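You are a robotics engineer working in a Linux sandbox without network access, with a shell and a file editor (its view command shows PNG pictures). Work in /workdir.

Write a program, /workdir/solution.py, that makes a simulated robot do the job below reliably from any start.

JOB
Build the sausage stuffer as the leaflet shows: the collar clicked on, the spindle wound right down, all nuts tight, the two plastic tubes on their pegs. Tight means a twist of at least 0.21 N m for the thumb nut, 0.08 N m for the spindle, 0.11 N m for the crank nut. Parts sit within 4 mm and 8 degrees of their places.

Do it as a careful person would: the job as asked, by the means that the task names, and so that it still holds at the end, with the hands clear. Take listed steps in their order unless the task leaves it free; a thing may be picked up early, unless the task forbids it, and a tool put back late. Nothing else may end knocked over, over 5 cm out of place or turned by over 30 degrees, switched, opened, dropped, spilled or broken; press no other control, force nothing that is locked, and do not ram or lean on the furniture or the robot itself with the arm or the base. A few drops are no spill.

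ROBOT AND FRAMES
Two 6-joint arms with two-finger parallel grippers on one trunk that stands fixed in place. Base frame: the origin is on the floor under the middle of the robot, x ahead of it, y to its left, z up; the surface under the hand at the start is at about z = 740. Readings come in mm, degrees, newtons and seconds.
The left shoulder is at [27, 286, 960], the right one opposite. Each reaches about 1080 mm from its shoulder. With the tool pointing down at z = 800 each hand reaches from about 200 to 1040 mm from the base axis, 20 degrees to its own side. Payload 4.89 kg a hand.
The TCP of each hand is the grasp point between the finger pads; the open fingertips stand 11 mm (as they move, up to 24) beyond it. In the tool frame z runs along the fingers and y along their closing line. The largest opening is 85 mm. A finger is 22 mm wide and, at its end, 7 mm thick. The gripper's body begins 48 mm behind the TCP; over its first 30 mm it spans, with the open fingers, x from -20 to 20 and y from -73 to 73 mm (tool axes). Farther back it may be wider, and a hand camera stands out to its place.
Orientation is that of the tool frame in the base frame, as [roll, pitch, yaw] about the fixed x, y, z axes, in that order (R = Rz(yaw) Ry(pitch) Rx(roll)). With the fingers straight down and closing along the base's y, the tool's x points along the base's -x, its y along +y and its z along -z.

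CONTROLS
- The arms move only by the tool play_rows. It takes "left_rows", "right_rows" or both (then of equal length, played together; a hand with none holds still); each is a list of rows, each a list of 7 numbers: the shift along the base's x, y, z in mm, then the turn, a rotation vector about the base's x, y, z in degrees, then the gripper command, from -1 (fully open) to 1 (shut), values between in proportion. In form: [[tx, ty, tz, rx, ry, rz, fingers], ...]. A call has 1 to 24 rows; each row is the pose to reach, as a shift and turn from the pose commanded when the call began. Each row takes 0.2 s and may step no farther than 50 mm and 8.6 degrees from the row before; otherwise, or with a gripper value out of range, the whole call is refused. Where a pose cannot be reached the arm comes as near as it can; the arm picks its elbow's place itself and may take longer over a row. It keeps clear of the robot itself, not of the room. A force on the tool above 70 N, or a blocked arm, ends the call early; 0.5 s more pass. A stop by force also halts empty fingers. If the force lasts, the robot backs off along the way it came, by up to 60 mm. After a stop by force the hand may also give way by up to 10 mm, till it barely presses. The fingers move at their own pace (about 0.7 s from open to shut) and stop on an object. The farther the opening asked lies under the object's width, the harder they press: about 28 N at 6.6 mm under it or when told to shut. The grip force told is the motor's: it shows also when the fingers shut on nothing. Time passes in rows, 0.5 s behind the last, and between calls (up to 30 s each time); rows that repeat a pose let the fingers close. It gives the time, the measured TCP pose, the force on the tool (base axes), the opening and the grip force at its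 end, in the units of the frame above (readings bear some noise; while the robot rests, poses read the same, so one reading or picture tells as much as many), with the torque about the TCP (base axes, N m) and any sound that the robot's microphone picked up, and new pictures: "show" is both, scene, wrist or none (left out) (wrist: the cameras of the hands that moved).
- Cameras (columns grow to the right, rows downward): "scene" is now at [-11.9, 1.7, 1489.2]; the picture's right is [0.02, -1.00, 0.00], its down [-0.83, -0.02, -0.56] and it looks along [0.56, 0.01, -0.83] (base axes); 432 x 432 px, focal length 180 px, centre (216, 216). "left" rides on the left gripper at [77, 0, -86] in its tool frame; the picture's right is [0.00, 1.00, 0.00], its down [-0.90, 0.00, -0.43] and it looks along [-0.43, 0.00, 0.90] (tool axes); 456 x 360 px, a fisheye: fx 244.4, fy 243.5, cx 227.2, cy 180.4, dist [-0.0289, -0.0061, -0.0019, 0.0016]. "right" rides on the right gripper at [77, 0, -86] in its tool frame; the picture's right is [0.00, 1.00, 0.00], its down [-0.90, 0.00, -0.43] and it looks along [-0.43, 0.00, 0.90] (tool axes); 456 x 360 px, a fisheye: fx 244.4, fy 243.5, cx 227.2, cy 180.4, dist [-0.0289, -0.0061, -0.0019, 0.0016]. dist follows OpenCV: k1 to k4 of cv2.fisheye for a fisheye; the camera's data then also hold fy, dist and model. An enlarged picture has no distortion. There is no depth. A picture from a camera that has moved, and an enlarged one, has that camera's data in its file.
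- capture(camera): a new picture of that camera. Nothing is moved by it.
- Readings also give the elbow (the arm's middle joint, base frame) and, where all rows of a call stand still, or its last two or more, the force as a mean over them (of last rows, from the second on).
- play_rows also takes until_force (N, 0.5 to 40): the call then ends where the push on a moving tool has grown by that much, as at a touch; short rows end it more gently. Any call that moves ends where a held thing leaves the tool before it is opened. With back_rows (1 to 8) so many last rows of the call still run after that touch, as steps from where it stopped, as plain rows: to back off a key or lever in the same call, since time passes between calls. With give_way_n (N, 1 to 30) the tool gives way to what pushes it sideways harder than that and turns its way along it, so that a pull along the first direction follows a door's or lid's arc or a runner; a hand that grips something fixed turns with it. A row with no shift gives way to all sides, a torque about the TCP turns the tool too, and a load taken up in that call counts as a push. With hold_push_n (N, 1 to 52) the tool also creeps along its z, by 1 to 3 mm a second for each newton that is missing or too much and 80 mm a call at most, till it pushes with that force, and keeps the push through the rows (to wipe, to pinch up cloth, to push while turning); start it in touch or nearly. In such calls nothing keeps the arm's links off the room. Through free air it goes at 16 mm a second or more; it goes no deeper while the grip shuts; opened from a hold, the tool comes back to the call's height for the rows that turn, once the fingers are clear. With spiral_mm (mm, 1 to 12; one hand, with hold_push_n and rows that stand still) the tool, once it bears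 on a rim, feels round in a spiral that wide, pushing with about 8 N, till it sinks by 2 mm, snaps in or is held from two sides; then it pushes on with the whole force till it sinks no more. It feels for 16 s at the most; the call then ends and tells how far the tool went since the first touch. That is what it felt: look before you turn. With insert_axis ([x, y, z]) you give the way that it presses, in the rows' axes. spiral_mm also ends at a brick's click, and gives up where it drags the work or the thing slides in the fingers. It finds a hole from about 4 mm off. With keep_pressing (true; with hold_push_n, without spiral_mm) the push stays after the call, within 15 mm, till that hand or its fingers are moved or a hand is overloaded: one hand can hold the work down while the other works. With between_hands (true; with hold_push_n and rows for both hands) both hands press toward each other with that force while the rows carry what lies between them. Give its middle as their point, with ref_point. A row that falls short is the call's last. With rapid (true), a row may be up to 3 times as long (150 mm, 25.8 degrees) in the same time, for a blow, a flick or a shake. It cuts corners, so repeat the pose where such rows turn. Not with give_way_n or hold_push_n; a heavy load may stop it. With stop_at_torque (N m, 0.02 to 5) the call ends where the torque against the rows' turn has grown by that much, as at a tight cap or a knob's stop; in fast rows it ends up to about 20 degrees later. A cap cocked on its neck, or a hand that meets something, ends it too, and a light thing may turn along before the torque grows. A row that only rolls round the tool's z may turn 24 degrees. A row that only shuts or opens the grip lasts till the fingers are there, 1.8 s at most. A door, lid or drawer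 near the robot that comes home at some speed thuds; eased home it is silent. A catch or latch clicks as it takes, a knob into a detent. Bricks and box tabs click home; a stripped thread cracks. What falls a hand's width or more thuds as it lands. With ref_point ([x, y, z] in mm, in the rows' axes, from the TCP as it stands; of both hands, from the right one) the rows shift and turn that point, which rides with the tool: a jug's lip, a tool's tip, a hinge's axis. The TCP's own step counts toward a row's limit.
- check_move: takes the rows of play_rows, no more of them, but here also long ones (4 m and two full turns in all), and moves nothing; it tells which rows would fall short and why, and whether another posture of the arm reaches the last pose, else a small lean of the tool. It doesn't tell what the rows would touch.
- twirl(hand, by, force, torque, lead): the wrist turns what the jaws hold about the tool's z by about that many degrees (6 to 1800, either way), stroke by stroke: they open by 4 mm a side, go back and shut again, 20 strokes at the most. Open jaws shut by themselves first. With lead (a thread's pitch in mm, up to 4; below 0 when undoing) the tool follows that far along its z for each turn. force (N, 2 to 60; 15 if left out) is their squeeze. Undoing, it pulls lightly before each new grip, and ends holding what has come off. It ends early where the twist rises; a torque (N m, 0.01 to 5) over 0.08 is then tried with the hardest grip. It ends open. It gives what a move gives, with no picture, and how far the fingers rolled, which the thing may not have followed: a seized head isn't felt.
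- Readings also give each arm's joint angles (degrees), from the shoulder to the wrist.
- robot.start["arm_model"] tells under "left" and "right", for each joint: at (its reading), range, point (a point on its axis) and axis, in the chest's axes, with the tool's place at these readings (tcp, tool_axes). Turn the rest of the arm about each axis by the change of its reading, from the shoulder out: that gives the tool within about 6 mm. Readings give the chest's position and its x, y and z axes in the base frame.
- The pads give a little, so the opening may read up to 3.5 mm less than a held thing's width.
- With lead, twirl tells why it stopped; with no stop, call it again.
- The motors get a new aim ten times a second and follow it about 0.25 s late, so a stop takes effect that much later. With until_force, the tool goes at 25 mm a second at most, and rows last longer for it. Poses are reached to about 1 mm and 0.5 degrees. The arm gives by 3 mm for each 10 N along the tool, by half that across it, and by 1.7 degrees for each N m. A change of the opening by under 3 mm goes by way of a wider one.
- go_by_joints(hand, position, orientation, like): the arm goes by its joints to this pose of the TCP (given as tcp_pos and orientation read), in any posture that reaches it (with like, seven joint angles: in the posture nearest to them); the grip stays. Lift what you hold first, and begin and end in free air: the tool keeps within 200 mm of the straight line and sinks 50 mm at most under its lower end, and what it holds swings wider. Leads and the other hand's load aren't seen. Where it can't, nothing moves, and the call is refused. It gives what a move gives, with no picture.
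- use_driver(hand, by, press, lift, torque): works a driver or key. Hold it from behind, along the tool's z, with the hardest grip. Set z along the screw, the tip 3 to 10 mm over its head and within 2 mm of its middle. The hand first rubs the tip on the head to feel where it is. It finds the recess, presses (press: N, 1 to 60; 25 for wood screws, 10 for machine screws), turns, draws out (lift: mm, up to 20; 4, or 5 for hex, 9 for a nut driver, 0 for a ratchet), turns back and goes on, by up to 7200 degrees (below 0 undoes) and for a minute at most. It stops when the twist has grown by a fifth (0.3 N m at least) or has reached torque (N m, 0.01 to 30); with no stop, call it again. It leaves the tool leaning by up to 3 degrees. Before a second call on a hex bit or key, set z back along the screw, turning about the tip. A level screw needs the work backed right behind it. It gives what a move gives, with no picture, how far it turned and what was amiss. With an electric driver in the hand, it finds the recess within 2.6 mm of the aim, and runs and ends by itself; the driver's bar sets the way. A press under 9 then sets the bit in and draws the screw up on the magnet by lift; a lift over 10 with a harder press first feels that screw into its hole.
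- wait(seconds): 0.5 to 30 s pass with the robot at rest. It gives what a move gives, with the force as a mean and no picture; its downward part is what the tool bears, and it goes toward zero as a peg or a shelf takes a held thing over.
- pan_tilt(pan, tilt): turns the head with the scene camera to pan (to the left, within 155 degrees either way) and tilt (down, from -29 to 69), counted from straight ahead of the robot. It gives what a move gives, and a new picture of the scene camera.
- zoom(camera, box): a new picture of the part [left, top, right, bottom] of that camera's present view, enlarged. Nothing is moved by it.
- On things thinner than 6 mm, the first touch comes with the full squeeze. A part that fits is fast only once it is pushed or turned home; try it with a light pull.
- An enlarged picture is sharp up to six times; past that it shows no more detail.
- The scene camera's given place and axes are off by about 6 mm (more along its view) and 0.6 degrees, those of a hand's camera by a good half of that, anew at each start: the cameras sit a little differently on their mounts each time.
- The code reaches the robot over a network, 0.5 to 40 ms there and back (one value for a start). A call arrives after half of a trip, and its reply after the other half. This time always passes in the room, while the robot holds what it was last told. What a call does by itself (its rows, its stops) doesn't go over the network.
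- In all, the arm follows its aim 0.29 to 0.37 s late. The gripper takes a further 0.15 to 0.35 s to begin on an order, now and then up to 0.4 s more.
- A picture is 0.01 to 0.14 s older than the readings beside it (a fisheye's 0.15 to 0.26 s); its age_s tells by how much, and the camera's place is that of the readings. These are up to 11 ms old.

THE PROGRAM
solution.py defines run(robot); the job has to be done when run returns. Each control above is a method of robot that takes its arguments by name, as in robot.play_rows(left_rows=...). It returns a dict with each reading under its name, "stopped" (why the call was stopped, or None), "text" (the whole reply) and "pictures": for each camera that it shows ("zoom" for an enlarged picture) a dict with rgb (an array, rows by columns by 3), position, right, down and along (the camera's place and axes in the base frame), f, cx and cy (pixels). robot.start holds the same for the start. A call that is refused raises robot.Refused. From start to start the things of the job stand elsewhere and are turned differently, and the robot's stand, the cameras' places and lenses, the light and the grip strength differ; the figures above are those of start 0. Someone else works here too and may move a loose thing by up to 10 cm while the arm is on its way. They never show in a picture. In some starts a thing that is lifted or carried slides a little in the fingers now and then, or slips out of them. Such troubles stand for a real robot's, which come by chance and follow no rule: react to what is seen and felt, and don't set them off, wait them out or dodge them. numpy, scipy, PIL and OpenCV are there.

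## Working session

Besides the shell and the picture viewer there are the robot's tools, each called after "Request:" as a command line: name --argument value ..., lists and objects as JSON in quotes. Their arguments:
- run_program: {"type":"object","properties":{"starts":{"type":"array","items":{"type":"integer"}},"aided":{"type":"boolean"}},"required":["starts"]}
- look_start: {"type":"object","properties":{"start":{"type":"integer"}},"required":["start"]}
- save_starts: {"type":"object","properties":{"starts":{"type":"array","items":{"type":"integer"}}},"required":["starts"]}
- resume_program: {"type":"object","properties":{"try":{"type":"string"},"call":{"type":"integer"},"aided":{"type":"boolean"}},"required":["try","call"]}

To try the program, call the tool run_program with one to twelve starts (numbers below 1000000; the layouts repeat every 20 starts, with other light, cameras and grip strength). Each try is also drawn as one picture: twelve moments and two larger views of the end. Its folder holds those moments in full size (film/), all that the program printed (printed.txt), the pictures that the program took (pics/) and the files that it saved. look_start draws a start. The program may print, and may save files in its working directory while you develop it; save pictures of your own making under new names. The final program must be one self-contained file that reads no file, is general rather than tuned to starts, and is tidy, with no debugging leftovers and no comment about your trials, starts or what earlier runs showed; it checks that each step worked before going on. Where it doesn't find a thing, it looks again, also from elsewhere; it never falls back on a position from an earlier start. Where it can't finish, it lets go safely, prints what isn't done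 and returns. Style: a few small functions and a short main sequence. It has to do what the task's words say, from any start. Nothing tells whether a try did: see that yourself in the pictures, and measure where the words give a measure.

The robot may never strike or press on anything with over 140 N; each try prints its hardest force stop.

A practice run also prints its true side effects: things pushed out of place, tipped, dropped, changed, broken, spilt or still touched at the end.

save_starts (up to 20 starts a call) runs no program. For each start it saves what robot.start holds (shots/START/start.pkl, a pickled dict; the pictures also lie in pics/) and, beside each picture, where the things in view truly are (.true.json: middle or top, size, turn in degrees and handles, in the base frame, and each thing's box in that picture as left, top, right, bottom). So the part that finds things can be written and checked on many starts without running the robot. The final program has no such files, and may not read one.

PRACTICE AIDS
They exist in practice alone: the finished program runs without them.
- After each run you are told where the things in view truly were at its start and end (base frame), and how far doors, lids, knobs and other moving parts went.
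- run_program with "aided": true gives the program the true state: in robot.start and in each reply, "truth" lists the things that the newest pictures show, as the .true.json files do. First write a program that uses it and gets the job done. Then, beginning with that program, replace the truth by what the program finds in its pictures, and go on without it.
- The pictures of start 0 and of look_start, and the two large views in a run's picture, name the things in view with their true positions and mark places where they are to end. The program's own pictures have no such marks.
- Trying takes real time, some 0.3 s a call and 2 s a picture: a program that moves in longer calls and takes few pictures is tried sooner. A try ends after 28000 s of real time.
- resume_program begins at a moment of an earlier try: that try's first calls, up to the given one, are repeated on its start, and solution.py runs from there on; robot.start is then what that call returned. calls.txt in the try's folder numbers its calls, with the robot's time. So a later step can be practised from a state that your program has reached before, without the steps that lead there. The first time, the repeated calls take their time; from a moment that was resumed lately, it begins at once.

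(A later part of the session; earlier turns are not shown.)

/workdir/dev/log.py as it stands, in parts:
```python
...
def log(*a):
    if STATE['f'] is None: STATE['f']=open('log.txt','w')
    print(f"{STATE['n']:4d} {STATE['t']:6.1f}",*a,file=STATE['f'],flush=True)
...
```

```bash
cd /workdir && cat > ov.sh <<'EOF'
#!/bin/bash
# ov.sh RUN K [n] : compact log of step K
awk -v k="===== $2 " 'index($0,k){p=1;print;next} /=====/{p=0} p' runs/$1/log.txt | grep -vE "fit#.* (fitted|check_load)" | sed -E "s/left_mean force.*right_mean force: \[[^]]*\]//; s/stopped in row ([0-9]+) \([a-z]+ hand\): //; s/the force on the tool changed by as much as was asked.*/touch/; s/\{'until_force': 4.0\}/uf/; s/ +/ /g; s/\[ /[/g" | cut -c1-${W:-170} | grep -E "${G:-.}" | sed -n "${3:-1,60}p"
EOF
chmod +x ov.sh; G="fit#|uf|TROUBLE|place|fed|grip cost|SEARCH| w [0-9.]+ [1-9]" ./ov.sh 026_start218 11 1,62
```

```text
 468 844.4 fit#317 measure WASHER sup 0.47 moved [0.9 -1.4 -1. 0.6 -1.3 -0.2] at [606.5 -358.3 755.5] tilt 1.5
 468 844.4 fit#318 measure WASHER sup 0.48 moved [-0.1 0.2 -1.3 1.7 -1.9 -0.3] at [606.5 -358.3 755.5] tilt 1.8
 470 848.7 grip cost 3.5 lean 2 open 35 back 35 room 12 right
 471 848.7 fit#319 take WASHER sup 0.78 moved [-0.2 0. -0. -0. 0. -0. ] at [606.4 -358.3 755.5] tilt 1.8
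 471 848.7 fit#320 take WASHER sup 0.53 moved [-0.2 0.2 -0.4 0.4 3.7 0.3] at [606.3 -358.2 755.1] tilt 2.0
 472 852.0 12r [2.5 -0.1 -39.2 0.4 3.5 0.6] r uf -> [608. -358.3 777.5] F [0. -0.6 -0.2] w 35.6 0.0 
 473 853.7 2r [0. 0. 0. 0. 0. 0.] r -> [608. -358.3 777.6] F [0.5 0. 0.5] w 21.3 30.0 
 474 855.2 4r [0. 0. 30. 0. 0. 0.] r -> [607.2 -358.3 807.7] F [0.1 0.2 -0.6] w 21.3 29.9 
 476 858.3 11r [65.8 145.9 163.6 -0.8 -2.1 9.4] r -> [672.9 -212.5 971.5] F [-0.6 -0.3 -0.2] w 21.3 29.8 
 477 858.3 fit#321 check_host BASE sup 0.57 moved [-1.5 0. 0. 0. -0. -0.3] at [669.3 -138.4 739.2] tilt 0.0
 479 861.1 7r [0.9 1.4 -34. 0.3 0.6 0.1] r uf -> [674.5 -211.9 937.4] F [0.2 -0.9 0. ] w 21.3 30.7 
 480 861.9 1r [-0.7 0.9 0.1 0. 0. 0. ] r uf -> [673.4 -210.5 937.3] F [-0.1 -1.4 0.3] w 21.3 30.5 
 481 862.8 1r [0.4 -0.5 0.2 0. 0. 0. ] r uf -> [673.6 -210.8 938.2] F [0.4 0. 0.5] w 21.3 30.1 
 481 862.8 place [672. -212.4 892.2] final lean 0 misfit 0.3 0.3
 482 864.6 7r [0. 0. -9.7 0. 0. 0. ] r uf -> [674.1 -210.6 932.8] F [-0.6 -0.5 0.4] w 21.3 29.9 STOP touch
 483 870.3 2r [0. 0. 0. 0. 0. 0.] r {'hold_push_n': 9, 'insert_axis': [-0.0, -0.0, -1.0], 'spiral_mm': 4} -> [672.4 -211.9 917.1] F [-0.3 -0.4 1.6] w 20.4 26.1 STOP it sa
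 483 870.3 fed to 3.0
 491 880.9 fit#330 measure WASHER sup 0.61 moved [-0.4 -0.8 0.9 -0.1 -6.6 -2. ] at [671.7 -213.2 893.1] tilt 6.6
 491 880.9 fit#331 measure WASHER sup 0.60 moved [-0.3 -0.8 -2.6 -0.6 -6.8 -1.2] at [671.7 -213.2 893.1] tilt 6.8
 491 880.9 fit#332 measure WASHER sup 0.61 moved [-0.3 -0.8 -3.1 -0.6 -7.1 -0.4] at [671.7 -213.2 893.1] tilt 7.1
 491 880.9 fit#333 measure WASHER sup 0.30 moved [-0.6 -1.7 -3.4 -12.3 16. 0.2] at [671.4 -214.1 896.8] tilt 20.1
 491 880.9 fit#334 measure WASHER sup 0.61 moved [-0.4 -0.8 0.9 -0.1 -6.6 -2. ] at [671.7 -213.2 893.1] tilt 6.6
 493 886.4 grip cost 3.5 lean 7 open 35 back 35 room 5 right
 494 886.4 fit#335 take WASHER sup 0.77 moved [-0.1 -0. -0. 0. -0. 0. ] at [671.6 -213.2 893.1] tilt 6.6
 494 886.4 fit#336 take WASHER sup 0.60 moved [0. 0. -0.1 0.6 -0.1 -0.1] at [671.7 -213.2 893. ] tilt 6.7
 495 889.8 12r [3.7 -0.2 -39.6 0.6 0.1 -0.1] r uf -> [668.1 -213.8 916.8] F [0. 0. 0.9] w 35.6 0.3 STOP touch
 496 891.9 2r [0. 0. 0. 0. 0. 0.] r -> [668.3 -212.8 918.4] F [0.1 2.3 4.4] w 20.0 33.7 
 496 891.9 fed to 0.7
 504 903.2 fit#337 measure WASHER sup 0.62 moved [-0.5 -1.2 0.5 0.9 -6.2 -2.3] at [671.5 -213.7 892.7] tilt 6.3
 504 903.2 fit#338 measure WASHER sup 0.59 moved [-0.5 -1.3 -2.9 -0.7 -6. -0.6] at [671.5 -213.7 892.8] tilt 6.0
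 504 903.2 fit#339 measure WASHER sup 0.59 moved [-0.5 -1.3 -3.4 -1.7 -6. 0.2] at [671.6 -213.7 892.9] tilt 6.2
 504 903.2 fit#340 measure WASHER sup 0.31 moved [-0.3 -1.7 -3.8 -17.6 15.2 0.6] at [671.7 -214.1 896.4] tilt 23.3
 504 903.2 fit#341 measure WASHER sup 0.62 moved [-0.5 -1.2 0.5 0.9 -6.2 -2.3] at [671.5 -213.7 892.7] tilt 6.3
 506 908.3 grip cost 3.5 lean 6 open 35 back 35 room 5 right
 507 908.3 fit#342 take WASHER sup 0.83 moved [-0.1 0. -0. 0. -0. 0. ] at [671.4 -213.7 892.7] tilt 6.3
 507 908.3 fit#343 take WASHER sup 0.61 moved [-0.1 0.1 -0.3 0.8 2.4 0.3] at [671.5 -213.6 892.4] tilt 4.1
 508 911.7 12r [5.5 1.3 -38.4 1.1 2.5 0.1] r uf -> [670.1 -214. 916.2] F [0.3 -0.3 2.9] w 35.3 0.3 
 509 913.8 2r [0. 0. 0. 0. 0. 0.] r -> [670.8 -212.9 917.8] F [-0.1 2.6 7. ] w 20.4 33.8 
 509 913.8 fed to 0.2
 517 925.9 fit#344 measure WASHER sup 0.62 moved [-0.4 -0.8 0.5 0.1 -6.5 -1.9] at [671.6 -213.2 892.7] tilt 6.5
 517 925.9 fit#345 measure WASHER sup 0.61 moved [-0.4 -0.8 -3. -0.3 -6.7 -0.5] at [671.7 -213.2 892.7] tilt 6.7
 517 925.9 fit#346 measure WASHER sup 0.62 moved [-0.3 -0.8 -3.5 -0.1 -6.8 -0.3] at [671.7 -213.2 892.7] tilt 6.8
 517 925.9 fit#347 measure WASHER sup 0.29 moved [-0.4 -1.4 -3.9 -14.9 16.8 2.4] at [671.6 -213.8 896.3] tilt 22.5
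 517 925.9 fit#348 measure WASHER sup 0.62 moved [-0.4 -0.8 0.5 0.1 -6.5 -1.9] at [671.6 -213.2 892.7] tilt 6.5
 519 929.9 grip cost 3.5 lean 6 open 35 back 35 room 5 right
 520 929.9 fit#349 take WASHER sup 0.76 moved [-0.2 -0. -0. 0. -0. 0. ] at [671.5 -213.3 892.7] tilt 6.5
 520 929.9 fit#350 take WASHER sup 0.59 moved [-0.2 -0. -0.5 0.2 3.7 0.3] at [671.5 -213.3 892.2] tilt 2.8
 521 933.2 13r [5.3 -0.5 -39.3 0.3 4. 0.6] r uf -> [669.8 -213.7 916.2] F [-1.2 0. 1. ] w 35.4 0.3 STOP touch
 522 934.9 2r [0. 0. 0. 0. 0. 0.] r -> [670.1 -212.5 917.3] F [-0.3 2.3 1.7] w 20.5 27.5 
 522 934.9 fed to -0.0
 530 945.3 fit#351 measure WASHER sup 0.59 moved [-0.2 -0.9 0.8 -0.2 -7.5 -2.1] at [671.9 -213.4 893. ] tilt 7.5
 530 945.3 fit#352 measure WASHER sup 0.59 moved [-0.1 -0.9 -2.7 -0.7 -7.6 -0.8] at [671.9 -213.4 893. ] tilt 7.6
 530 945.3 fit#353 measure WASHER sup 0.59 moved [-0.1 -0.9 -3.2 -1.2 -7.8 -0.4] at [671.9 -213.4 893. ] tilt 7.9
 530 945.3 fit#354 measure WASHER sup 0.29 moved [-0.4 -1.9 -3.4 -13.2 13.1 -0.1] at [671.6 -214.3 896.9] tilt 18.6
 530 945.3 fit#355 measure WASHER sup 0.59 moved [-0.2 -0.9 0.8 -0.2 -7.5 -2.1] at [671.9 -213.4 893. ] tilt 7.5
 532 950.7 grip cost 3.5 lean 8 open 35 back 35 room 5 right
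 533 950.7 fit#356 take WASHER sup 0.74 moved [-0.1 0. -0. 0. -0. 0. ] at [671.8 -213.4 893. ] tilt 7.6
 533 950.7 fit#357 take WASHER sup 0.59 moved [-0.1 0. -0.1 1.2 0.3 -0.4] at [671.9 -213.3 892.9] tilt 7.2
 534 954.2 12r [6. -1.1 -38.6 0.9 0.3 -0.5] r uf -> [670.7 -213.1 916.5] F [-0.8 -0.4 0.7] w 36.0 0.1 STOP touch
 535 956.5 2r [0. 0. 0. 0. 0. 0.] r -> [670.7 -213.2 918.6] F [-0.5 0.3 4.4] w 20.0 34.2 
 535 956.5 fed to 0.7
 543 967.4 fit#358 measure WASHER sup 0.62 moved [-0.4 -1.4 0.9 0.6 -7. -1.9] at [671.6 -213.8 893.1] tilt 7.0
```

```bash
cd /workdir; ls; wc -l src/*; ls runs | tail -15
```

```text
build.py
dev
dev.py
lg.sh
mont.py
ov.sh
pics
py.sh
runs
shots
solution.py
src
src_bak_0
src_bak_1
start0
v
  231 src/a_geometry.py
   62 src/b_parts.py
  149 src/c_vision.py
  176 src/d_finding.py
  271 src/e_robot.py
  157 src/f_things.py
  204 src/g_bench.py
  176 src/h_choosing.py
  351 src/i_work.py
 1777 total
025_start211
025_start212
025_start213
025_start214
025_start218
026_start200
026_start202
026_start204
026_start208
026_start209
026_start210
026_start213
026_start216
026_start217
026_start218
```

```bash
cd /workdir; cat src/i_work.py
```

```text
# ---------------------------------------------------------------- taking and putting

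ATTEMPTS = 14
HELD = np.array([2, 0.5, 0.8, 0.7, 3, 2])
IN_BARREL = (PISTON, SEAL, PLATE, COLLAR)


class Crowded(Trouble):
    """Other things leave no room for the fingers."""


def entered(part, pose, places):
    """The place, if any, on whose way in the part already is."""
    for place in sorted(places, key=lambda place: angle(place.pose[:3, 0], pose[:3, 0])):
        aside, tilt = place.misfit(pose)
        if place.final and aside < 6 and tilt < 15 and -5 < place.height(pose) < place.entry - 2:
            return place
    return None


def near_seat(bench, part, pose):
    """Guesses at the pose of a part that was last seen at or above its place; none if it was seen elsewhere."""
    seat = min(seats(bench, part), key=lambda place: angle(place.pose[:3, 0], pose[:3, 0]))
    if seat.misfit(pose)[0] < 30 and -5 < seat.height(pose) < (np.inf if part.pose is None else seat.entry):
        return [seat.above(height) for height in np.unique([0, 4, 8, seat.drop])]
    return []


def examine(bench, part, guesses, needed):
    """Looks from near by at where the part is thought to be. Returns the views, and whether they show it."""
    part.pose, middle = guesses[0], apply(guesses[0], part.model.middle)
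    sunk = part.model in IN_BARREL and near_seat(bench, part, part.pose)
    hand = bench.use(bench.side_of(middle, part.side))
    hand.asked = max(hand.asked, 40)
    views = bench.look_around(hand, middle, part.model.radius + 18, *((18, (-60, 60)) if sunk else (32,)))
    return views, bool(views) and bench.measure(hand, part, views, guesses, needed)


def locate(bench, part):
    """Measures the part, and searches for it if it is not where it was. Returns the views that show it."""
    known = [] if part.pose is None else [part.pose]
    part.last_seen = [*known, part.last_seen][0]
    likely = near_seat(bench, part, part.last_seen) + known
    inside = near_seat(bench, part, seats(bench, part)[0].pose)
    doubted, part.doubted = part.doubted, False
    for guesses in filter(None, itertools.chain([likely], bench.search(part, part.last_seen), [inside])):
        same_spot = norm((guesses[0] - part.last_seen)[:3, 3]) < 25
        views, seen = examine(bench, part, guesses, CLEAR if doubted and same_spot else SEEN)
        bench.unsure = [] if seen else [*bench.unsure, (part.model, guesses[0])]
        if seen:
            return views
    part.pose = None
    raise Trouble("it is nowhere to be seen")


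def in_view(thing, view, others):
    return len(visible_contour(thing.model, thing.pose, view, others)[0]) > 30


def approach(bench, part, places):
    """Brings a hand to just short of the best grip on the part. Returns the hand, the grip and the tool's goal."""
    side, whole, part.pose = bench.side_of(part.pose[:3, 3], part.side), bench.terrain(), squared(part)
    for hand in map(bench.use, (side, -side)):
        for (tool, grip), _ in approaches(hand, bench.terrain(part), part, places):
            skin = gripper(round(grip.opening)).skin
            back = next((back for back in range(35, 200, 10) if whole.room(apply(tool @ shift(z=-back), skin), 5) > 8), 35)
            hand.asked = grip.opening
            if route := hand.route(tool @ shift(z=-back), whole, tool, shift(z=40) @ tool):
                grip.cost += 2
                hand.follow(route)
                part.pose = tool @ inv(grip.pose)
                return hand, grip, back
    raise Crowded("there is no room to grip it")


def take(bench, part, views, places):
    """Grips the part so that it can be brought to one of the places. Returns the hand that holds it."""
    hand, grip, back = approach(bench, part, places)
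    view = hand.view(apply(part.pose, part.model.middle), part.model.radius + 15)
    others, part.doubted = bench.shapes(part), True
    if in_view(part, view, others) and fit(part.model, part.pose, [view], others, HELD / 10, (1,))[1] < SEEN:
        raise Trouble("it has been moved")
    part.pose, _ = fit(part.model, part.pose, [*views, view], others, reaches=(1.5, 0.8, 0.4))
    goal = part.pose @ grip.pose
    before = goal @ shift(z=-back)
    way = [*between(hand.pose, before), *between(before, goal, 5), *between(goal, goal @ shift(z=grip.grope), 1)]
    if not hand.play(way, until_force=TOUCH) and norm(step_to(hand.pose, goal)[:3]) > 3.5:
        raise Trouble("the fingers met something on the way to it")
    hand.fingers(grip.holding)
    if abs(hand.opening - grip.width) > min(4.5, 0.6 * grip.width):
        raise Trouble("the fingers missed it")
    offset = step_to(hand.pose, goal)[:3] @ hand.pose[:3, :3]
    part.in_hand, part.pose = shift(offset[0], 0, offset[2]) @ inv(grip.pose), None
    part.tries, part.doubted, grip.cost = 0, False, grip.cost - 2
    hand.load, hand.grip, hand.held, hand.snapped = part, grip, hand.opening, False
    return hand


def held_pose(hand):
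    return hand.pose @ hand.load.in_hand


def check_load(bench, hand):
    """Measures how the part sits in the fingers, where it may have slid down or swung."""
    def fitted(slide, lean):
        pivot = shift(z=fingertip(hand.opening) - 5)
        guess = hand.pose @ shift(*slide * down) @ pivot @ turn("y", lean) @ inv(pivot) @ part.in_hand
        pose, support = fit(part.model, guess, [view], bench.shapes(), HELD, (2, 1, 0.6, 0.3), hand.pose[:3, :3])
        return support - 0.04 * bool(slide) - 0.04 * bool(lean) - abs(lean) / 500, pose

    part, down = hand.load, -hand.pose[2, :3] * (1, 0, 1)
    view = hand.view(apply(held_pose(hand), part.model.middle), part.model.radius + 20)
    view.screens.pop()
    fits = [fitted(slide, 0) for slide in range(0, 30, 4)]
    if max(support for support, _ in fits) < 0.52:
        fits += [fitted(slide, lean) for slide in range(0, 30, 5) for lean in range(-56, 57, 8) if lean]
    support, pose = max(fits, key=lambda found: found[0])
    if support > SEEN:
        swing, part.in_hand = norm(step_to(held_pose(hand), pose)[3:]), inv(hand.pose) @ pose
        if swing > 7:
            part.tries += bool(part.pitch)
            raise Trouble("it has swung in the fingers")


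def check_host(bench, hand):
    """Measures where the thing stands that is to guide the part in the hand."""
    host = hand.load.host
    view = hand.view(apply(host.pose, host.model.middle), host.model.radius + 10)
    if not in_view(host, view, bench.shapes(host)):
        return
    pose, support = fit(host.model, host.pose, [view], bench.shapes(host), ON_TABLE * (1, 1, 1, 1, 1, 0.01))
    if support < 0.6 * SEEN or norm((pose - host.pose)[:3, 3]) > 4:
        bench.follow_base(hand)
        raise Trouble("the base has been moved")
    if host.model is PISTON:
        host.pose = pose


def hover(bench, hand, places):
    """Lifts the part and brings it to just short of the best of the places, which it returns."""
    part, terrain = hand.load, bench.terrain()
    if terrain.room(hand.skin(hand.pose), 5) < 15:
        hand.follow(between(hand.pose, shift(z=30) @ hand.pose, 10))
    for (tool, place), _ in destinations(hand, terrain, hand.grip, part.in_hand, with_slack(part, places)):
        if route := hand.route(shift(z=26) @ place.above(place.entry + 12) @ inv(part.in_hand), terrain, tool):
            break
    else:
        raise Trouble("there is no room to put it down")
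    hand.follow(route)
    if place.final:
        check_host(bench, hand)
        place.pose = min((seat.pose for seat in seats(bench, part)), key=lambda pose: norm(step_to(pose, place.pose)))
    check_load(bench, hand)
    hand.settle(place.above(place.entry + 5) @ inv(part.in_hand), part.in_hand[:3, 3], place.out)
    return place


def feed(hand, place):
    """Feeds the part in, slowly at both ends of the way, and feels for the way where it bears on a rim."""
    def left(mark):
        return place.height(held_pose(hand)) - mark

    end = place.drop if place.final and place.drop else -2.5
    for mark, pace in ((place.entry - 4, 1.5), (place.drop + 5, 5), (end, 1.5)):
        for near_enough in (3.5, 5.5, 7.5, None):
            if near_enough is None or place.misfit(held_pose(hand))[0] > 7:
                hand.slide(-left(place.entry + 10) * place.out, 10)
                raise Trouble("it does not go in")
            if left(max(mark, end)) < 1 or hand.slide(-left(max(mark, end)) * place.out, pace, until_force=TOUCH):
                break
            if left(place.drop) < near_enough or not place.final:
                return
            hand.press(-place.out, 9, 2, spiral_mm=4)


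def let_go(hand, place):
    part = hand.load
    part.pose, hand.load = place.pose, None
    hand.fingers(hand.grip.parting)


def withdraw(hand, way=35):
    hand.slide(-way * hand.pose[:3, 2], 12)


def click(hand):
    """Pushes the collar home. Tells whether it has snapped on or, unheard, lifts the piston at a light pull."""
    hand.slide(-12 * UP, 1.2, until_force=TOUCH)
    if hand.snapped:
        return True
    hand.slide(7 * UP, 3)
    hand.fingers(hand.asked)
    weight = -hand.force[2]
    hand.slide(-12 * UP, 1.2, until_force=2 * TOUCH)
    return hand.snapped or weight > 1.3


def screw(hand, place):
    """Starts the thread and winds the part down until it is tight."""
    part = hand.load
    hand.roll(-165, hold_push_n=3)
    hand.roll(160, hold_push_n=3, stop_at_torque=0.05)
    height = place.height(held_pose(hand))
    let_go(hand, place)
    for _ in range(8):
        upright = turn("z", heading(hand.pose[:, 0]) + 180) @ DOWN
        hand.settle(shift(*apply(place.above(height), hand.grip.pose[:3, 3])) @ upright)
        rolled, tight = hand.twirl(by=360 if part.pitch > 4 else 900, force=15, lead=min(part.pitch, 4),
                                   torque=part.torque)
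        height = max(height - part.pitch * rolled / 360, 0)
        if tight:
            return True
    return False


def put(bench, hand, places):
    """Brings the part in the hand to one of the places and makes it fast there."""
    part = hand.load
    part.tries += 1
    place = entered(part, held_pose(hand), places) or hover(bench, hand, places)
    feed(hand, place)
    if place.final and not place.drop:
        hand.press(-place.out, 10)
    if place.final and part.pitch:
        part.fast = screw(hand, place)
    else:
        part.fast = place.final and (part.model is not COLLAR or click(hand))
        let_go(hand, place)
    withdraw(hand)


def is_seated(bench, part):
    seat = seats(bench, part)[0]
    aside, tilt = seat.misfit(part.pose)
    return aside < 3.5 and tilt < 6 + part.sag and abs(seat.height(part.pose) - 1) < 3


def bed_down(bench, seal):
    """Waggles the piston under a seal that is in the barrel until it lies flat. Tells whether it does."""
    piston = next(part for part in bench.parts if part.model is PISTON)
    guesses = near_seat(bench, seal, seal.last_seen if seal.pose is None else seal.pose)
    for lift in (15, 45, 45, 0) if guesses else ():
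        views, seen = examine(bench, seal, guesses, CLEAR)
        if seen and is_seated(bench, seal):
            return True
        if lift:
            hand = take(bench, piston, views, seats(bench, piston))
            hand.follow([shift(3 * np.cos(a), 3 * np.sin(a), 4 + lift * np.sin(a / 12)) @ hand.pose
                         for a in np.linspace(0, 12 * np.pi, 48)] + [shift(z=4) @ hand.pose])
            put(bench, hand, seats(bench, piston))
    return False


def recover(bench):
    """Frees the empty hands after a step has gone wrong."""
    for hand in bench.hands.values():
        if not hand.load:
            with contextlib.suppress(Trouble):
                hand.fingers(min(hand.opening + 7, 85))
                if bench.terrain().room(hand.skin(hand.pose), 8) < 20:
                    withdraw(hand)


def set_aside(bench, part):
    views, places = locate(bench, part), sidings(bench, part)
    put(bench, take(bench, part, views, places), places)


def make_room(bench, part):
    """Sets aside the nearest loose neighbour that can be gripped."""
    for other in neighbours(bench, part):
        with contextlib.suppress(Crowded):
            return set_aside(bench, other)
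    raise Trouble("there is no room to grip it")


def advance(bench, part):
    """Takes the part one move nearer to its place, unless it is seen to sit there already."""
    if not bench.holder():
        wanted = part
        for lost in (other for other in bench.parts if other.pose is None and other is not part):
            locate(bench, lost)
        try:
            for wanted in in_the_way(bench, part):
                set_aside(bench, wanted)
            wanted, part.placed = part, part.model is SEAL and bed_down(bench, part)
            if not part.placed:
                views = locate(bench, part)
                part.placed = is_seated(bench, part) and part.fast
            if part.placed:
                return
            take(bench, part, views, seats(bench, part) + sidings(bench, part))
        except Crowded:
            make_room(bench, wanted)
            return
    load = bench.holder().load
    its_turn = load.placed or (load is part and part.tries < 2)
    put(bench, bench.holder(), (seats(bench, load) if its_turn else []) + sidings(bench, load))


def install(bench, part):
    """Takes a part to its place, by way of a better spot if need be. Tells whether it sits there."""
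    for _ in range(ATTEMPTS):
        try:
            advance(bench, part)
        except Trouble as trouble:
            print(f"Trouble with the {part.name}: {trouble}.")
            recover(bench)
        if part.placed:
            return True
    return False


def prepare(bench):
    for hand in bench.hands.values():
        bench.park(hand)
    bench.overlook()
    for side in SIDES:
        bench.calibrate(bench.use(side))
        bench.survey(bench.use(side))
    bench.fence(bench.boards[-1].pose, 575, 430)
    bench.unsure = []


def finish(bench):
    """Puts down what is still held and takes the hands clear."""
    for _ in range(3):
        try:
            if hand := bench.holder():
                put(bench, hand, sidings(bench, hand.load))
            for hand in bench.hands.values():
                bench.park(hand)
            return
        except Trouble:
            recover(bench)


def run(robot):
    bench = Bench(robot)
    try:
        prepare(bench)
        for part in bench.parts:
            if not install(bench, part):
                break
    except (Trouble, robot.Refused) as trouble:
        print(f"Had to stop: {trouble}.")
    finish(bench)
    if missing := [part.name for part in bench.parts if not part.placed]:
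        print("Not done:", ", ".join(missing))
```

```bash
cd /workdir; cat src/f_things.py
```

```text
# ---------------------------------------------------------------- the parts, their grips and their places

ROUND = range(0, 360, 15)
UPRIGHT = np.eye(4)
BOTH = (0, 180)


@dataclasses.dataclass(eq=False)
class Grip:
    """The tool's pose on a part, the opening that it comes with and the part's width there."""
    pose: np.ndarray
    opening: float
    width: float
    cost: float
    firm: bool      # whether it will do for putting the part in
    grope: float    # how much farther a shallow grip goes, unless the fingertips meet the ground

    @property
    def holding(self):
        return max(self.width - 9, 0)

    @property
    def parting(self):
        return min(self.width + 7, 85)


def grips(width, point, depths, leans=(0,), spins=(0,), flips=(0,), cost=0.0, firm=True, about=UPRIGHT, aside=0.0):
    """Grips whose fingertips reach so deep beyond a point of the part, leaned about the line on which they close."""
    axes = [about @ turn("z", spin) @ shift(*point) @ turn("y", lean) @ turn("z", flip) @ DOWN
            for lean in leans for spin in spins for flip in flips]
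    return [Grip(pose @ shift(aside, 0, depth - fingertip(width)), min(width + gap, 85), width,
                 cost + more + 1.5 * rank, firm, np.clip(5 - depth, 0, 4))
            for rank, depth in enumerate(depths) for pose in axes for gap, more in ((14, 0), (7, 1.5))]


def leaned(width, point, most=105, cost=6.0, firm=False, **options):
    """Second-best grips, down to one with a corner of the pads, for a part that has fallen or is hard to get at."""
    holds = ((0, 5), (7, 4), (-7, 4), (9, 2), (-9, 2), (10.5, -0.5), (-10.5, -0.5))
    return [grip for aside, depth in holds for grip in
            grips(width, point, [depth], range(-most, most + 1, 15), cost=cost + 5 - depth, firm=firm, aside=aside,
                  **options)]


def tipped(*degrees, axis="y"):
    return [turn(axis, degree) for degree in degrees]


def spun(rest, angles=ROUND):
    return [turn("z", a) @ rest for a in angles]


def either_way_up(height):
    return [UPRIGHT, shift(z=2 * height) @ DOWN]


@dataclasses.dataclass(eq=False)
class Thing:
    name: str
    model: Model
    pose: np.ndarray = None


@dataclasses.dataclass(eq=False)
class Part(Thing):
    side: int = 1                   # the board on which to look first, and the hand that puts it in
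    home: np.ndarray = None         # its holder on that board
    rests: list = (UPRIGHT,)        # the ways in which it may lie, the best first
    topples: list = ()              # ways in which it can be let go to fall upright
    turns: tuple = ROUND            # turns about its z that leave it the same
    guises: list = ()               # changes of its pose that only a detail tells apart
    detail: Model = None
    grips: list = ()
    host: Thing = None              # the thing that guides it
    seat: np.ndarray = None         # its place, from the host's axis and the table; it goes in along its -z
    entry: float = 0.0              # how far from its place it first meets the others
    drop: float = 0.0               # how far above its place the fingers let it go, or its thread begins
    pitch: float = 0.0
    torque: float = 0.0
    sag: float = 0.0                # how far it may tilt until the next part holds it
    in_hand: np.ndarray = None
    last_seen: np.ndarray = None
    tries: int = 0                  # how often it has been offered to its place since it was gripped
    doubted: bool = False           # whether the fingers have just failed to find it where it was seen
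    fast: bool = False              # whether it has clicked or become tight
    placed: bool = False


def leaflet_parts(base):
    """The parts in the order of the leaflet."""
    def plastic_tube(name, model, width, side):
        return Part(name, model, side=-1, rests=tipped(0, -98), host=base, seat=shift(-68, 73 * side, DECK),
                    entry=15.5, grips=grips(width, (0, 0, 84.7), [26]) + leaned(width, (0, 0, 54), firm=True))

    barrel = Part("barrel", BARREL, rests=tipped(0, 90), turns=(0,), host=base, seat=shift(z=DECK), entry=16.5,
                  guises=spun(UPRIGHT, range(0, 360, 4)), detail=Model(BARREL.solids[1]),
                  grips=grips(3.5, (0, 44, 84.7), [28], spins=ROUND, flips=BOTH))
    piston = Part("piston", PISTON, home=shift(112.7, 74.4, 8), rests=tipped(0, -111), host=barrel,
                  seat=shift(z=20), entry=81, grips=grips(15.7, (0, 0, 91.6), [26]) + leaned(15.7, (0, 0, 58)))
    bridge = Part("bridge", BRIDGE, side=-1, rests=tipped(0, 90, 180), turns=BOTH, host=base, seat=shift(z=141.2),
                  topples=tipped(40, -40) + tipped(60, -60, axis="x"), entry=30,
                  guises=either_way_up(5.85), detail=Model(BRIDGE.solids[1]),
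                  grips=[grip for y in range(-60, 61, 20) for grip in
                         grips(29.8, (y, 0, 11.7), (9.5, 7, 5), spins=[90], cost=abs(y) / 15)]
                  + grips(26.8, (0, 0, 18.8), [6], spins=range(0, 180, 30), cost=6)
                  + leaned(29.8, (65, 0, 5.85), 180, spins=(90, 270), cost=9)
                  + grips(11.7, (0, 0, 0), [4], flips=BOTH, cost=9, firm=False, about=shift(0, 30, 5.85) @ ACROSS))
    spindle = Part("spindle", SPINDLE, side=-1, rests=tipped(0, -83), host=bridge, seat=shift(z=113.6),
                   entry=46.6, drop=46.6, pitch=12, torque=0.2, guises=spun(UPRIGHT, range(0, 90, 2)), detail=SQUARE,
                   grips=grips(29.3, (0, 0, 75), [12]) + leaned(29.3, (0, 0, 68), 135))
    return [
        barrel,
        Part("steel tube", STEEL_TUBE, home=shift(-47.5, -106, 26) @ SPOUTWARD, rests=tipped(-95, 0),
             host=barrel, seat=shift(-49.5, 0, 34.4) @ SPOUTWARD, entry=22,
             grips=grips(20, (0, 0, 50), [6.5], [90], flips=BOTH) + leaned(20, (0, 0, 55), 120, flips=BOTH)),
        Part("fork", FORK, home=shift(21, -85.7, 8), rests=tipped(90, 0), turns=BOTH, host=base,
             seat=shift(-57.65, 0, DECK), entry=20,
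             grips=grips(58.8, (0, 0, 57.6), [12]) + leaned(58.8, (0, 0, 44), 120, firm=True)),
        piston,
        Part("seal", SEAL, host=barrel, seat=shift(z=27.4), entry=73.5, drop=72,
             grips=grips(8.5, (0, 37.4, 7.8), [5], flips=BOTH) + leaned(8.5, (0, 37.4, 4), 30, flips=BOTH)),
        Part("seal plate", PLATE, rests=tipped(0, 180), topples=tipped(45, 60, 70), host=piston, seat=shift(z=37),
             entry=74.5, drop=18.5, guises=either_way_up(1.35), detail=Model(rod("steel", (13.85, 2.7), (13.85, 17.8))),
             grips=grips(27.7, (0, 0, 17.8), [9]) + leaned(27.7, (0, 0, 14), 30)
             + leaned(77.2, (0, 0, 1.35), 180, cost=9)),
        Part("collar", COLLAR, rests=tipped(0, -90), topples=tipped(30), host=piston, seat=shift(z=55), entry=56.5,
             drop=5, grips=grips(26.6, (0, 0, 13.6), (8, 6)) + leaned(26.6, (0, 0, 6.8))),
        *(Part("spacer", SPACER, side=-1, home=shift(125.3, 76.7 + 27.5 * side, 8), rests=tipped(-90, 0),
               host=base, seat=shift(0, ROD_Y * side, DECK), entry=155.3,
               grips=grips(15.8, (0, 0, 124.7), [28]) + leaned(15.8, (0, 0, 85), firm=True)
               + leaned(15.8, (0, 0, 62), cost=8, firm=True)) for side in SIDES),
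        bridge,
        *(Part("washer", WASHER, side=-1, home=shift(-19.5, 76.7 + 27.5 * side, 16), host=base,
               seat=shift(0, ROD_Y * side, 153), entry=18.5, drop=3.5,
               grips=grips(21, (0, 0, 2.9), (4.9, 1.4)) + leaned(21, (0, 0, 1.5), 30)) for side in SIDES),
        *(Part("thumb nut", THUMB_NUT, side=-1, rests=tipped(0, -35, -90, 180), host=base,
               seat=shift(0, ROD_Y * side, 155.9), entry=15.5, drop=7, pitch=1, torque=0.32,
               guises=either_way_up(9.65), detail=Model(rod("brass", (7.6, 0), (7.6, 4.7), spacing=1)),
               grips=grips(29.4, (0, 0, 14.6), (9, 7)) + leaned(29.4, (0, 0, 9.6), 180)) for side in SIDES),
        spindle,
        Part("crank", CRANK, side=-1, rests=tipped(0, 90, -90, axis="x") + tipped(-154), turns=(0,), host=spindle,
             topples=tipped(-40) + tipped(30, -30, axis="x"), seat=shift(z=188.6) @ turn("z", -90), entry=11.6, sag=7,
             grips=grips(26.6, (0, 0, 11.5), (9, 7), flips=BOTH) + grips(24, (25, 0, 11.5), (9, 7), flips=BOTH, cost=2)
             + leaned(24, (25, 0, 6), 180, flips=BOTH)
             + grips(17.8, (0, 0, 34), [12], spins=range(0, 360, 30), cost=6, firm=False, about=shift(60.2))
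             + leaned(17.8, (0, 0, 34), spins=(90, 270), cost=9, about=shift(60.2))),
        Part("crank nut", CRANK_NUT, side=-1, rests=tipped(0, -90, 180), topples=tipped(30), host=spindle,
             seat=shift(z=200.1), entry=11.2, drop=7, pitch=1, torque=0.17,
             guises=either_way_up(7.9), detail=Model(rod("black", (3.9, 0), (3.9, 10), spacing=1)),
             grips=grips(25.9, (0, 0, 15.8), (12, 9)) + leaned(25.9, (0, 0, 8), 180)),
        plastic_tube("white tube", WHITE_TUBE, 14.8, 1),
        plastic_tube("black tube", BLACK_TUBE, 10.1, -1)]


SEARCH_ORDER = (PISTON, STEEL_TUBE, FORK, SPACER, WASHER, BARREL, SEAL, PLATE, COLLAR, BRIDGE, CRANK, BLACK_TUBE,
                THUMB_NUT, CRANK_NUT, WHITE_TUBE, SPINDLE)
```

```bash
cd /workdir; for r in runs/026_*; do echo "== $r"; grep -E "^ *[0-9]+ +[0-9.]+ (done|FAILED|TROUBLE|NOT|SEARCH|FORCED)" $r/log.txt | cut -c5-110 | grep -v "^ *[0-9.]* done.*xxxx" | head -60; done | cut -c1-100 | head -150
```

```text
== runs/026_start200
  175.2 done barrel [-0.8 -0.5  1.1] tilt 0.1 81s cpu 8
  222.6 done steel tube [ 1.6 -0.   0. ] tilt 2.4 47s cpu 4
  267.9 done fork [ 1.3 -0.1  0.8] tilt 1.3 45s cpu 4
  321.5 done piston [ 0.5 -0.   1.1] tilt 0.1 54s cpu 6
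  402.1 done seal [ 0.6 -0.1  1.8] tilt 0.9 81s cpu 9
  460.8 done seal plate [-0.7  0.1  1.3] tilt 0.6 59s cpu 12
  509.4 done collar [-0.1  0.4  2. ] tilt 1.6 49s cpu 5
  564.5 done spacer [-0.3  0.3  0.1] tilt 0.1 55s cpu 4
  623.0 done spacer [-0.4 -0.8 -0. ] tilt 0.1 58s cpu 4
  670.9 done bridge [ 0.2  0.8 -0.1] tilt 0.3 48s cpu 6
  693.0 TROUBLE take the fingers missed it
  737.9 done washer [0.2 0.5 0.2] tilt 0.6 67s cpu 6
  782.3 done washer [-0.2 -0.4 -0. ] tilt 0.7 44s cpu 4
  987.8 done thumb nut [ 0.1  0.  -0.1] tilt 1.1 206s cpu 4
 1221.6 done thumb nut [ 0.3 -0.3  0. ] tilt 2.0 234s cpu 8
 1387.7 done spindle [ 0.3 -0.  -0.2] tilt 0.2 166s cpu 8
 1435.5 done crank [-0.  -0.1  3. ] tilt 8.9 48s cpu 5
 1669.8 done crank nut [-0.2 -0.1  0.9] tilt 0.8 234s cpu 6
 1684.2 TROUBLE approach there is no room to grip it
 1784.4 done white tube [-0.1 -0.6  0.2] tilt 0.2 115s cpu 22
 1842.9 done black tube [-0.4 -0.4  0.4] tilt 0.2 58s cpu 5
== runs/026_start202
  176.1 done barrel [ 0.1 -0.5  1.7] tilt 0.2 81s cpu 8
  229.1 done steel tube [2.4 1.5 1.4] tilt 3.0 53s cpu 3
  275.1 done fork [-0.2 -0.7  1.1] tilt 0.1 46s cpu 4
  327.5 done piston [ 0.4 -0.4  1.9] tilt 0.1 52s cpu 5
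  411.8 FORCED waggle
  448.0 done seal [ 1.1 -0.3  2.2] tilt 1.1 120s cpu 12
  503.9 done seal plate [ 0.4 -0.2  2.1] tilt 0.5 56s cpu 13
  553.0 done collar [-0.7  0.5  1.8] tilt 4.1 49s cpu 5
  608.7 done spacer [ 0.4 -0.   0. ] tilt 0.1 56s cpu 4
  659.4 done spacer [ 0.5  0.1 -0.1] tilt 0.1 51s cpu 4
  705.3 done bridge [-0.6  0.4  0.1] tilt 0.2 46s cpu 5
  748.7 done washer [ 0.4 -0.2 -0. ] tilt 0.6 43s cpu 4
  789.1 done washer [0.3 0.4 0.3] tilt 0.5 40s cpu 4
 1005.5 done thumb nut [-0.3 -0.   0.6] tilt 2.1 216s cpu 5
 1246.8 done thumb nut [-0.2 -0.  -0.1] tilt 2.0 241s cpu 8
 1412.6 done spindle [-0.  -0.4 -0.2] tilt 0.2 166s cpu 6
 1463.0 done crank [-0.5  0.5  2.4] tilt 9.6 50s cpu 7
 1482.6 TROUBLE take the right hand fell short of its aim
 1711.3 done crank nut [ 0.1 -0.5  0.6] tilt 2.2 248s cpu 9
 1760.9 done white tube [0.8 0.3 0.1] tilt 0.1 50s cpu 4
 1809.4 done black tube [-0.1 -0.5  0.6] tilt 0.1 48s cpu 4
== runs/026_start204
  212.9 done barrel [-0.3  0.3  0.1] tilt 0.1 114s cpu 12
  309.1 done steel tube [ 0.5 -0.1  0.2] tilt 2.5 96s cpu 6
  355.7 done fork [-0.3 -0.5 -0.4] tilt 3.3 47s cpu 4
  408.2 done piston [ 0.5 -0.4  0.9] tilt 0.1 52s cpu 5
  453.8 FORCED waggle
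  491.7 done seal [ 0.3 -0.3  0.6] tilt 0.3 84s cpu 7
  546.5 done seal plate [-0.6 -0.2 -0.1] tilt 0.6 55s cpu 14
  599.2 done collar [-0.2 -0.2  0.1] tilt 1.9 53s cpu 6
  656.0 done spacer [0.4 0.3 0.1] tilt 0.1 57s cpu 4
  716.8 done spacer [0.  0.6 0.5] tilt 0.1 61s cpu 4
  766.3 done bridge [ 0.3  0.4 -0. ] tilt 0.2 50s cpu 6
  812.4 done washer [0.5 0.  0.4] tilt 0.9 46s cpu 3
  853.8 done washer [0.5 0.2 0.3] tilt 0.4 41s cpu 4
 1096.0 done thumb nut [-0.2 -0.1  0. ] tilt 2.3 242s cpu 8
 1339.1 done thumb nut [ 0.2 -0.4  0.4] tilt 2.1 243s cpu 6
 1514.9 done spindle [-1.3  0.   0.2] tilt 0.5 176s cpu 8
 1585.2 done crank [-0.6 -0.1  2.7] tilt 6.8 70s cpu 6
 1816.7 done crank nut [0.2 0.2 1.1] tilt 1.4 232s cpu 5
 1862.2 done white tube [-0.1 -0.3  0.3] tilt 0.1 46s cpu 5
 1910.5 done black tube [ 0.1 -0.3  0.6] tilt 0.0 48s cpu 5
== runs/026_start208
  179.8 done barrel [-1.4 -0.   1.2] tilt 0.2 86s cpu 8
  239.9 done steel tube [ 1.5  3.  -0.7] tilt 2.9 60s cpu 4
  286.6 done fork [-0.2  0.   0.6] tilt 0.6 47s cpu 4
  350.8 done piston [-0.1 -0.1  1.8] tilt 0.1 64s cpu 12
  395.6 FORCED waggle
  432.5 done seal [-0.7 -0.4  1.6] tilt 0.8 82s cpu 7
  493.3 done seal plate [-1.3 -2.   1.2] tilt 0.3 61s cpu 14
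  544.2 done collar [0.  0.8 0.3] tilt 0.9 51s cpu 5
  601.0 done spacer [ 0.8 -0.3 -1. ] tilt 0.1 57s cpu 4
  658.4 done spacer [-0.3 -0.1 -0.1] tilt 0.1 57s cpu 4
  723.3 done bridge [ 0.3  0.3 -0.6] tilt 0.2 65s cpu 6
  766.0 done washer [0.4 0.5 0.5] tilt 1.1 43s cpu 4
  806.9 done washer [-0.2  0.3 -0.2] tilt 1.2 41s cpu 3
 1019.4 done thumb nut [ 0.7  0.1 -0.4] tilt 1.7 212s cpu 4
 1233.9 done thumb nut [ 0.3 -0.1 -0.3] tilt 1.8 215s cpu 5
 1411.2 done spindle [ 0.  -0.7 -0.5] tilt 0.0 177s cpu 8
 1537.0 done crank [-0.5  0.2  2.3] tilt 8.0 126s cpu 29
 1762.4 done crank nut [ 0.  -0.4  0.4] tilt 2.0 225s cpu 6
 1812.5 done white tube [ 0.6  0.8 -0.1] tilt 0.2 50s cpu 4
 1860.2 done black tube [ 0.6 -0.2 -0. ] tilt 0.2 48s cpu 4
== runs/026_start209
  244.4 done barrel [-0.9 -0.4  0.4] tilt 0.2 151s cpu 16
  261.5 TROUBLE take it has been moved
  286.1 SEARCH steel tube [480.7 142.5 748.6] 130 -> [468.  150.5 760.5] tilt 95
  333.8 done steel tube [ 1.6 -0.   0.3] tilt 2.9 89s cpu 9
  387.7 done fork [ 0.3  0.8 -0.4] tilt 2.1 54s cpu 4
  444.3 done piston [ 0.5 -0.4  0.4] tilt 0.3 57s cpu 5
  498.3 done seal [ 0.5 -0.2  1. ] tilt 2.7 54s cpu 5
  551.7 done seal plate [-1.2 -0.9  1.5] tilt 1.2 53s cpu 5
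  606.4 done collar [-0.7  0.8  0.4] tilt 3.2 55s cpu 6
  692.8 done spacer [ 0.1 -0.3 -0.1] tilt 0.1 86s cpu 4
  763.7 done spacer [-0.1 -0.5 -0.6] tilt 0.1 71s cpu 4
  818.1 done bridge [ 0.4 -0.5  0.1] tilt 0.2 54s cpu 5
  863.1 done washer [ 0.6  0.2 -0. ] tilt 0.0 45s cpu 4
  882.5 TROUBLE take the fingers missed it
  930.1 done washer [-0.6 -0.2 -0.1] tilt 0.7 67s cpu 5
 1139.5 done thumb nut [ 0.4  0.  -0.2] tilt 2.3 209s cpu 4
 1159.5 SEARCH thumb nut [ 460.6 -197.8  748.6] 130 -> [ 442.5 -209.9  754.4] tilt 1
 1362.5 done thumb nut [ 0.  -0.2  0. ] tilt 2.1 223s cpu 8
 1533.5 done spindle [-0.2 -0.  -0.1] tilt 0.1 171s cpu 7
 1587.5 done crank [-0.2  0.5  2.9] tilt 9.1 54s cpu 5
 1850.8 done crank nut [-0.3 -0.1  0.5] tilt 0.9 263s cpu 9
 1871.0 SEARCH white tube [ 627.7 -412.1  748.6] 130 -> [ 646.9 -392.5  789.2] tilt 0
 1924.4 done white tube [-0.1  0.3 -0.4] tilt 0.1 74s cpu 14
 2025.5 done black tube [0.8 0.2 0.3] tilt 0.1 101s cpu 17
== runs/026_start210
  181.7 done barrel [ 0.5 -1.   0.9] tilt 0.1 82s cpu 7
  250.4 done steel tube [1.5 2.7 1.3] tilt 4.0 69s cpu 4
  302.3 done fork [0.4 0.8 0.4] tilt 1.6 52s cpu 4
  368.7 done piston [ 0.6 -0.5  0.8] tilt 0.2 66s cpu 5
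  424.2 FORCED waggle
  461.5 done seal [ 0.5 -1.1  1.9] tilt 0.8 93s cpu 8
  522.0 done seal plate [-0. -2.  1.] tilt 1.2 60s cpu 13
  574.5 done collar [-0.3  0.8  1.7] tilt 2.9 52s cpu 6
  635.7 done spacer [-0.1  0.7  0.3] tilt 0.0 61s cpu 4
  697.8 done spacer [-0.3 -0.2  0.2] tilt 0.1 62s cpu 3
  750.3 done bridge [0.2 0.8 0.2] tilt 0.3 52s cpu 5
  794.9 done washer [ 0.3 -0.5  0.5] tilt 3.2 45s cpu 4
  835.4 done washer [ 0.3 -0.2  0.5] tilt 2.8 40s cpu 4
 1051.8 done thumb nut [ 0.2 -0.   0.1] tilt 1.9 216s cpu 5
 1263.3 done thumb nut [-0.1 -0.1  0.7] tilt 2.2 212s cpu 5
 1447.5 done spindle [ 0.1 -0.5  0.3] tilt 0.2 184s cpu 8
 1499.6 done crank [-0.8  0.7  2.7] tilt 9.3 52s cpu 6
 1738.3 done crank nut [-0.3  0.4  1.2] tilt 1.3 239s cpu 5
 1758.6 SEARCH white tube [ 671.8 -359.2  749. ] 130 -> [ 664.8 -361.3  790.1] tilt 0
 1812.2 done white tube [ 0.2 -0.5  0.5] tilt 0.2 74s cpu 13
 1883.4 done black tube [-0.2  0.3  0.1] tilt 0.2 71s cpu 14
== runs/026_start213
  177.1 done barrel [ 0.6 -1.   0.8] tilt 0.2 83s cpu 8
  233.3 done steel tube [1.9 2.8 1. ] tilt 2.6 56s cpu 4
  278.6 done fork [ 0.3 -0.1  0. ] tilt 0.1 45s cpu 4
  332.1 done piston [-0.7 -0.2  1.3] tilt 0.1 54s cpu 6
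  353.6 TROUBLE take the fingers missed it
  405.2 FORCED waggle
  441.8 done seal [-0.1 -0.1  1.9] tilt 4.5 110s cpu 10
  504.4 done seal plate [ 1.  -0.8  2.1] tilt 1.0 63s cpu 13
  558.1 done collar [-0.5  0.5  0.9] tilt 0.5 54s cpu 5
  642.0 done spacer [-0.1 -0.3 -0.2] tilt 0.1 84s cpu 4
  690.2 done spacer [-0.   0.3 -0.5] tilt 0.1 48s cpu 4
  738.9 done bridge [ 0.4  0.6 -0.4] tilt 0.2 49s cpu 5
  786.1 done washer [ 0.2 -0.4 -0.1] tilt 0.1 47s cpu 4
  826.8 done washer [-0.  -0.2  0. ] tilt 0.3 41s cpu 4
 1054.3 done thumb nut [ 0.2 -0.2 -0.2] tilt 1.3 228s cpu 5
 1256.4 done thumb nut [-0.  -0.4 -0.3] tilt 1.8 202s cpu 6
```

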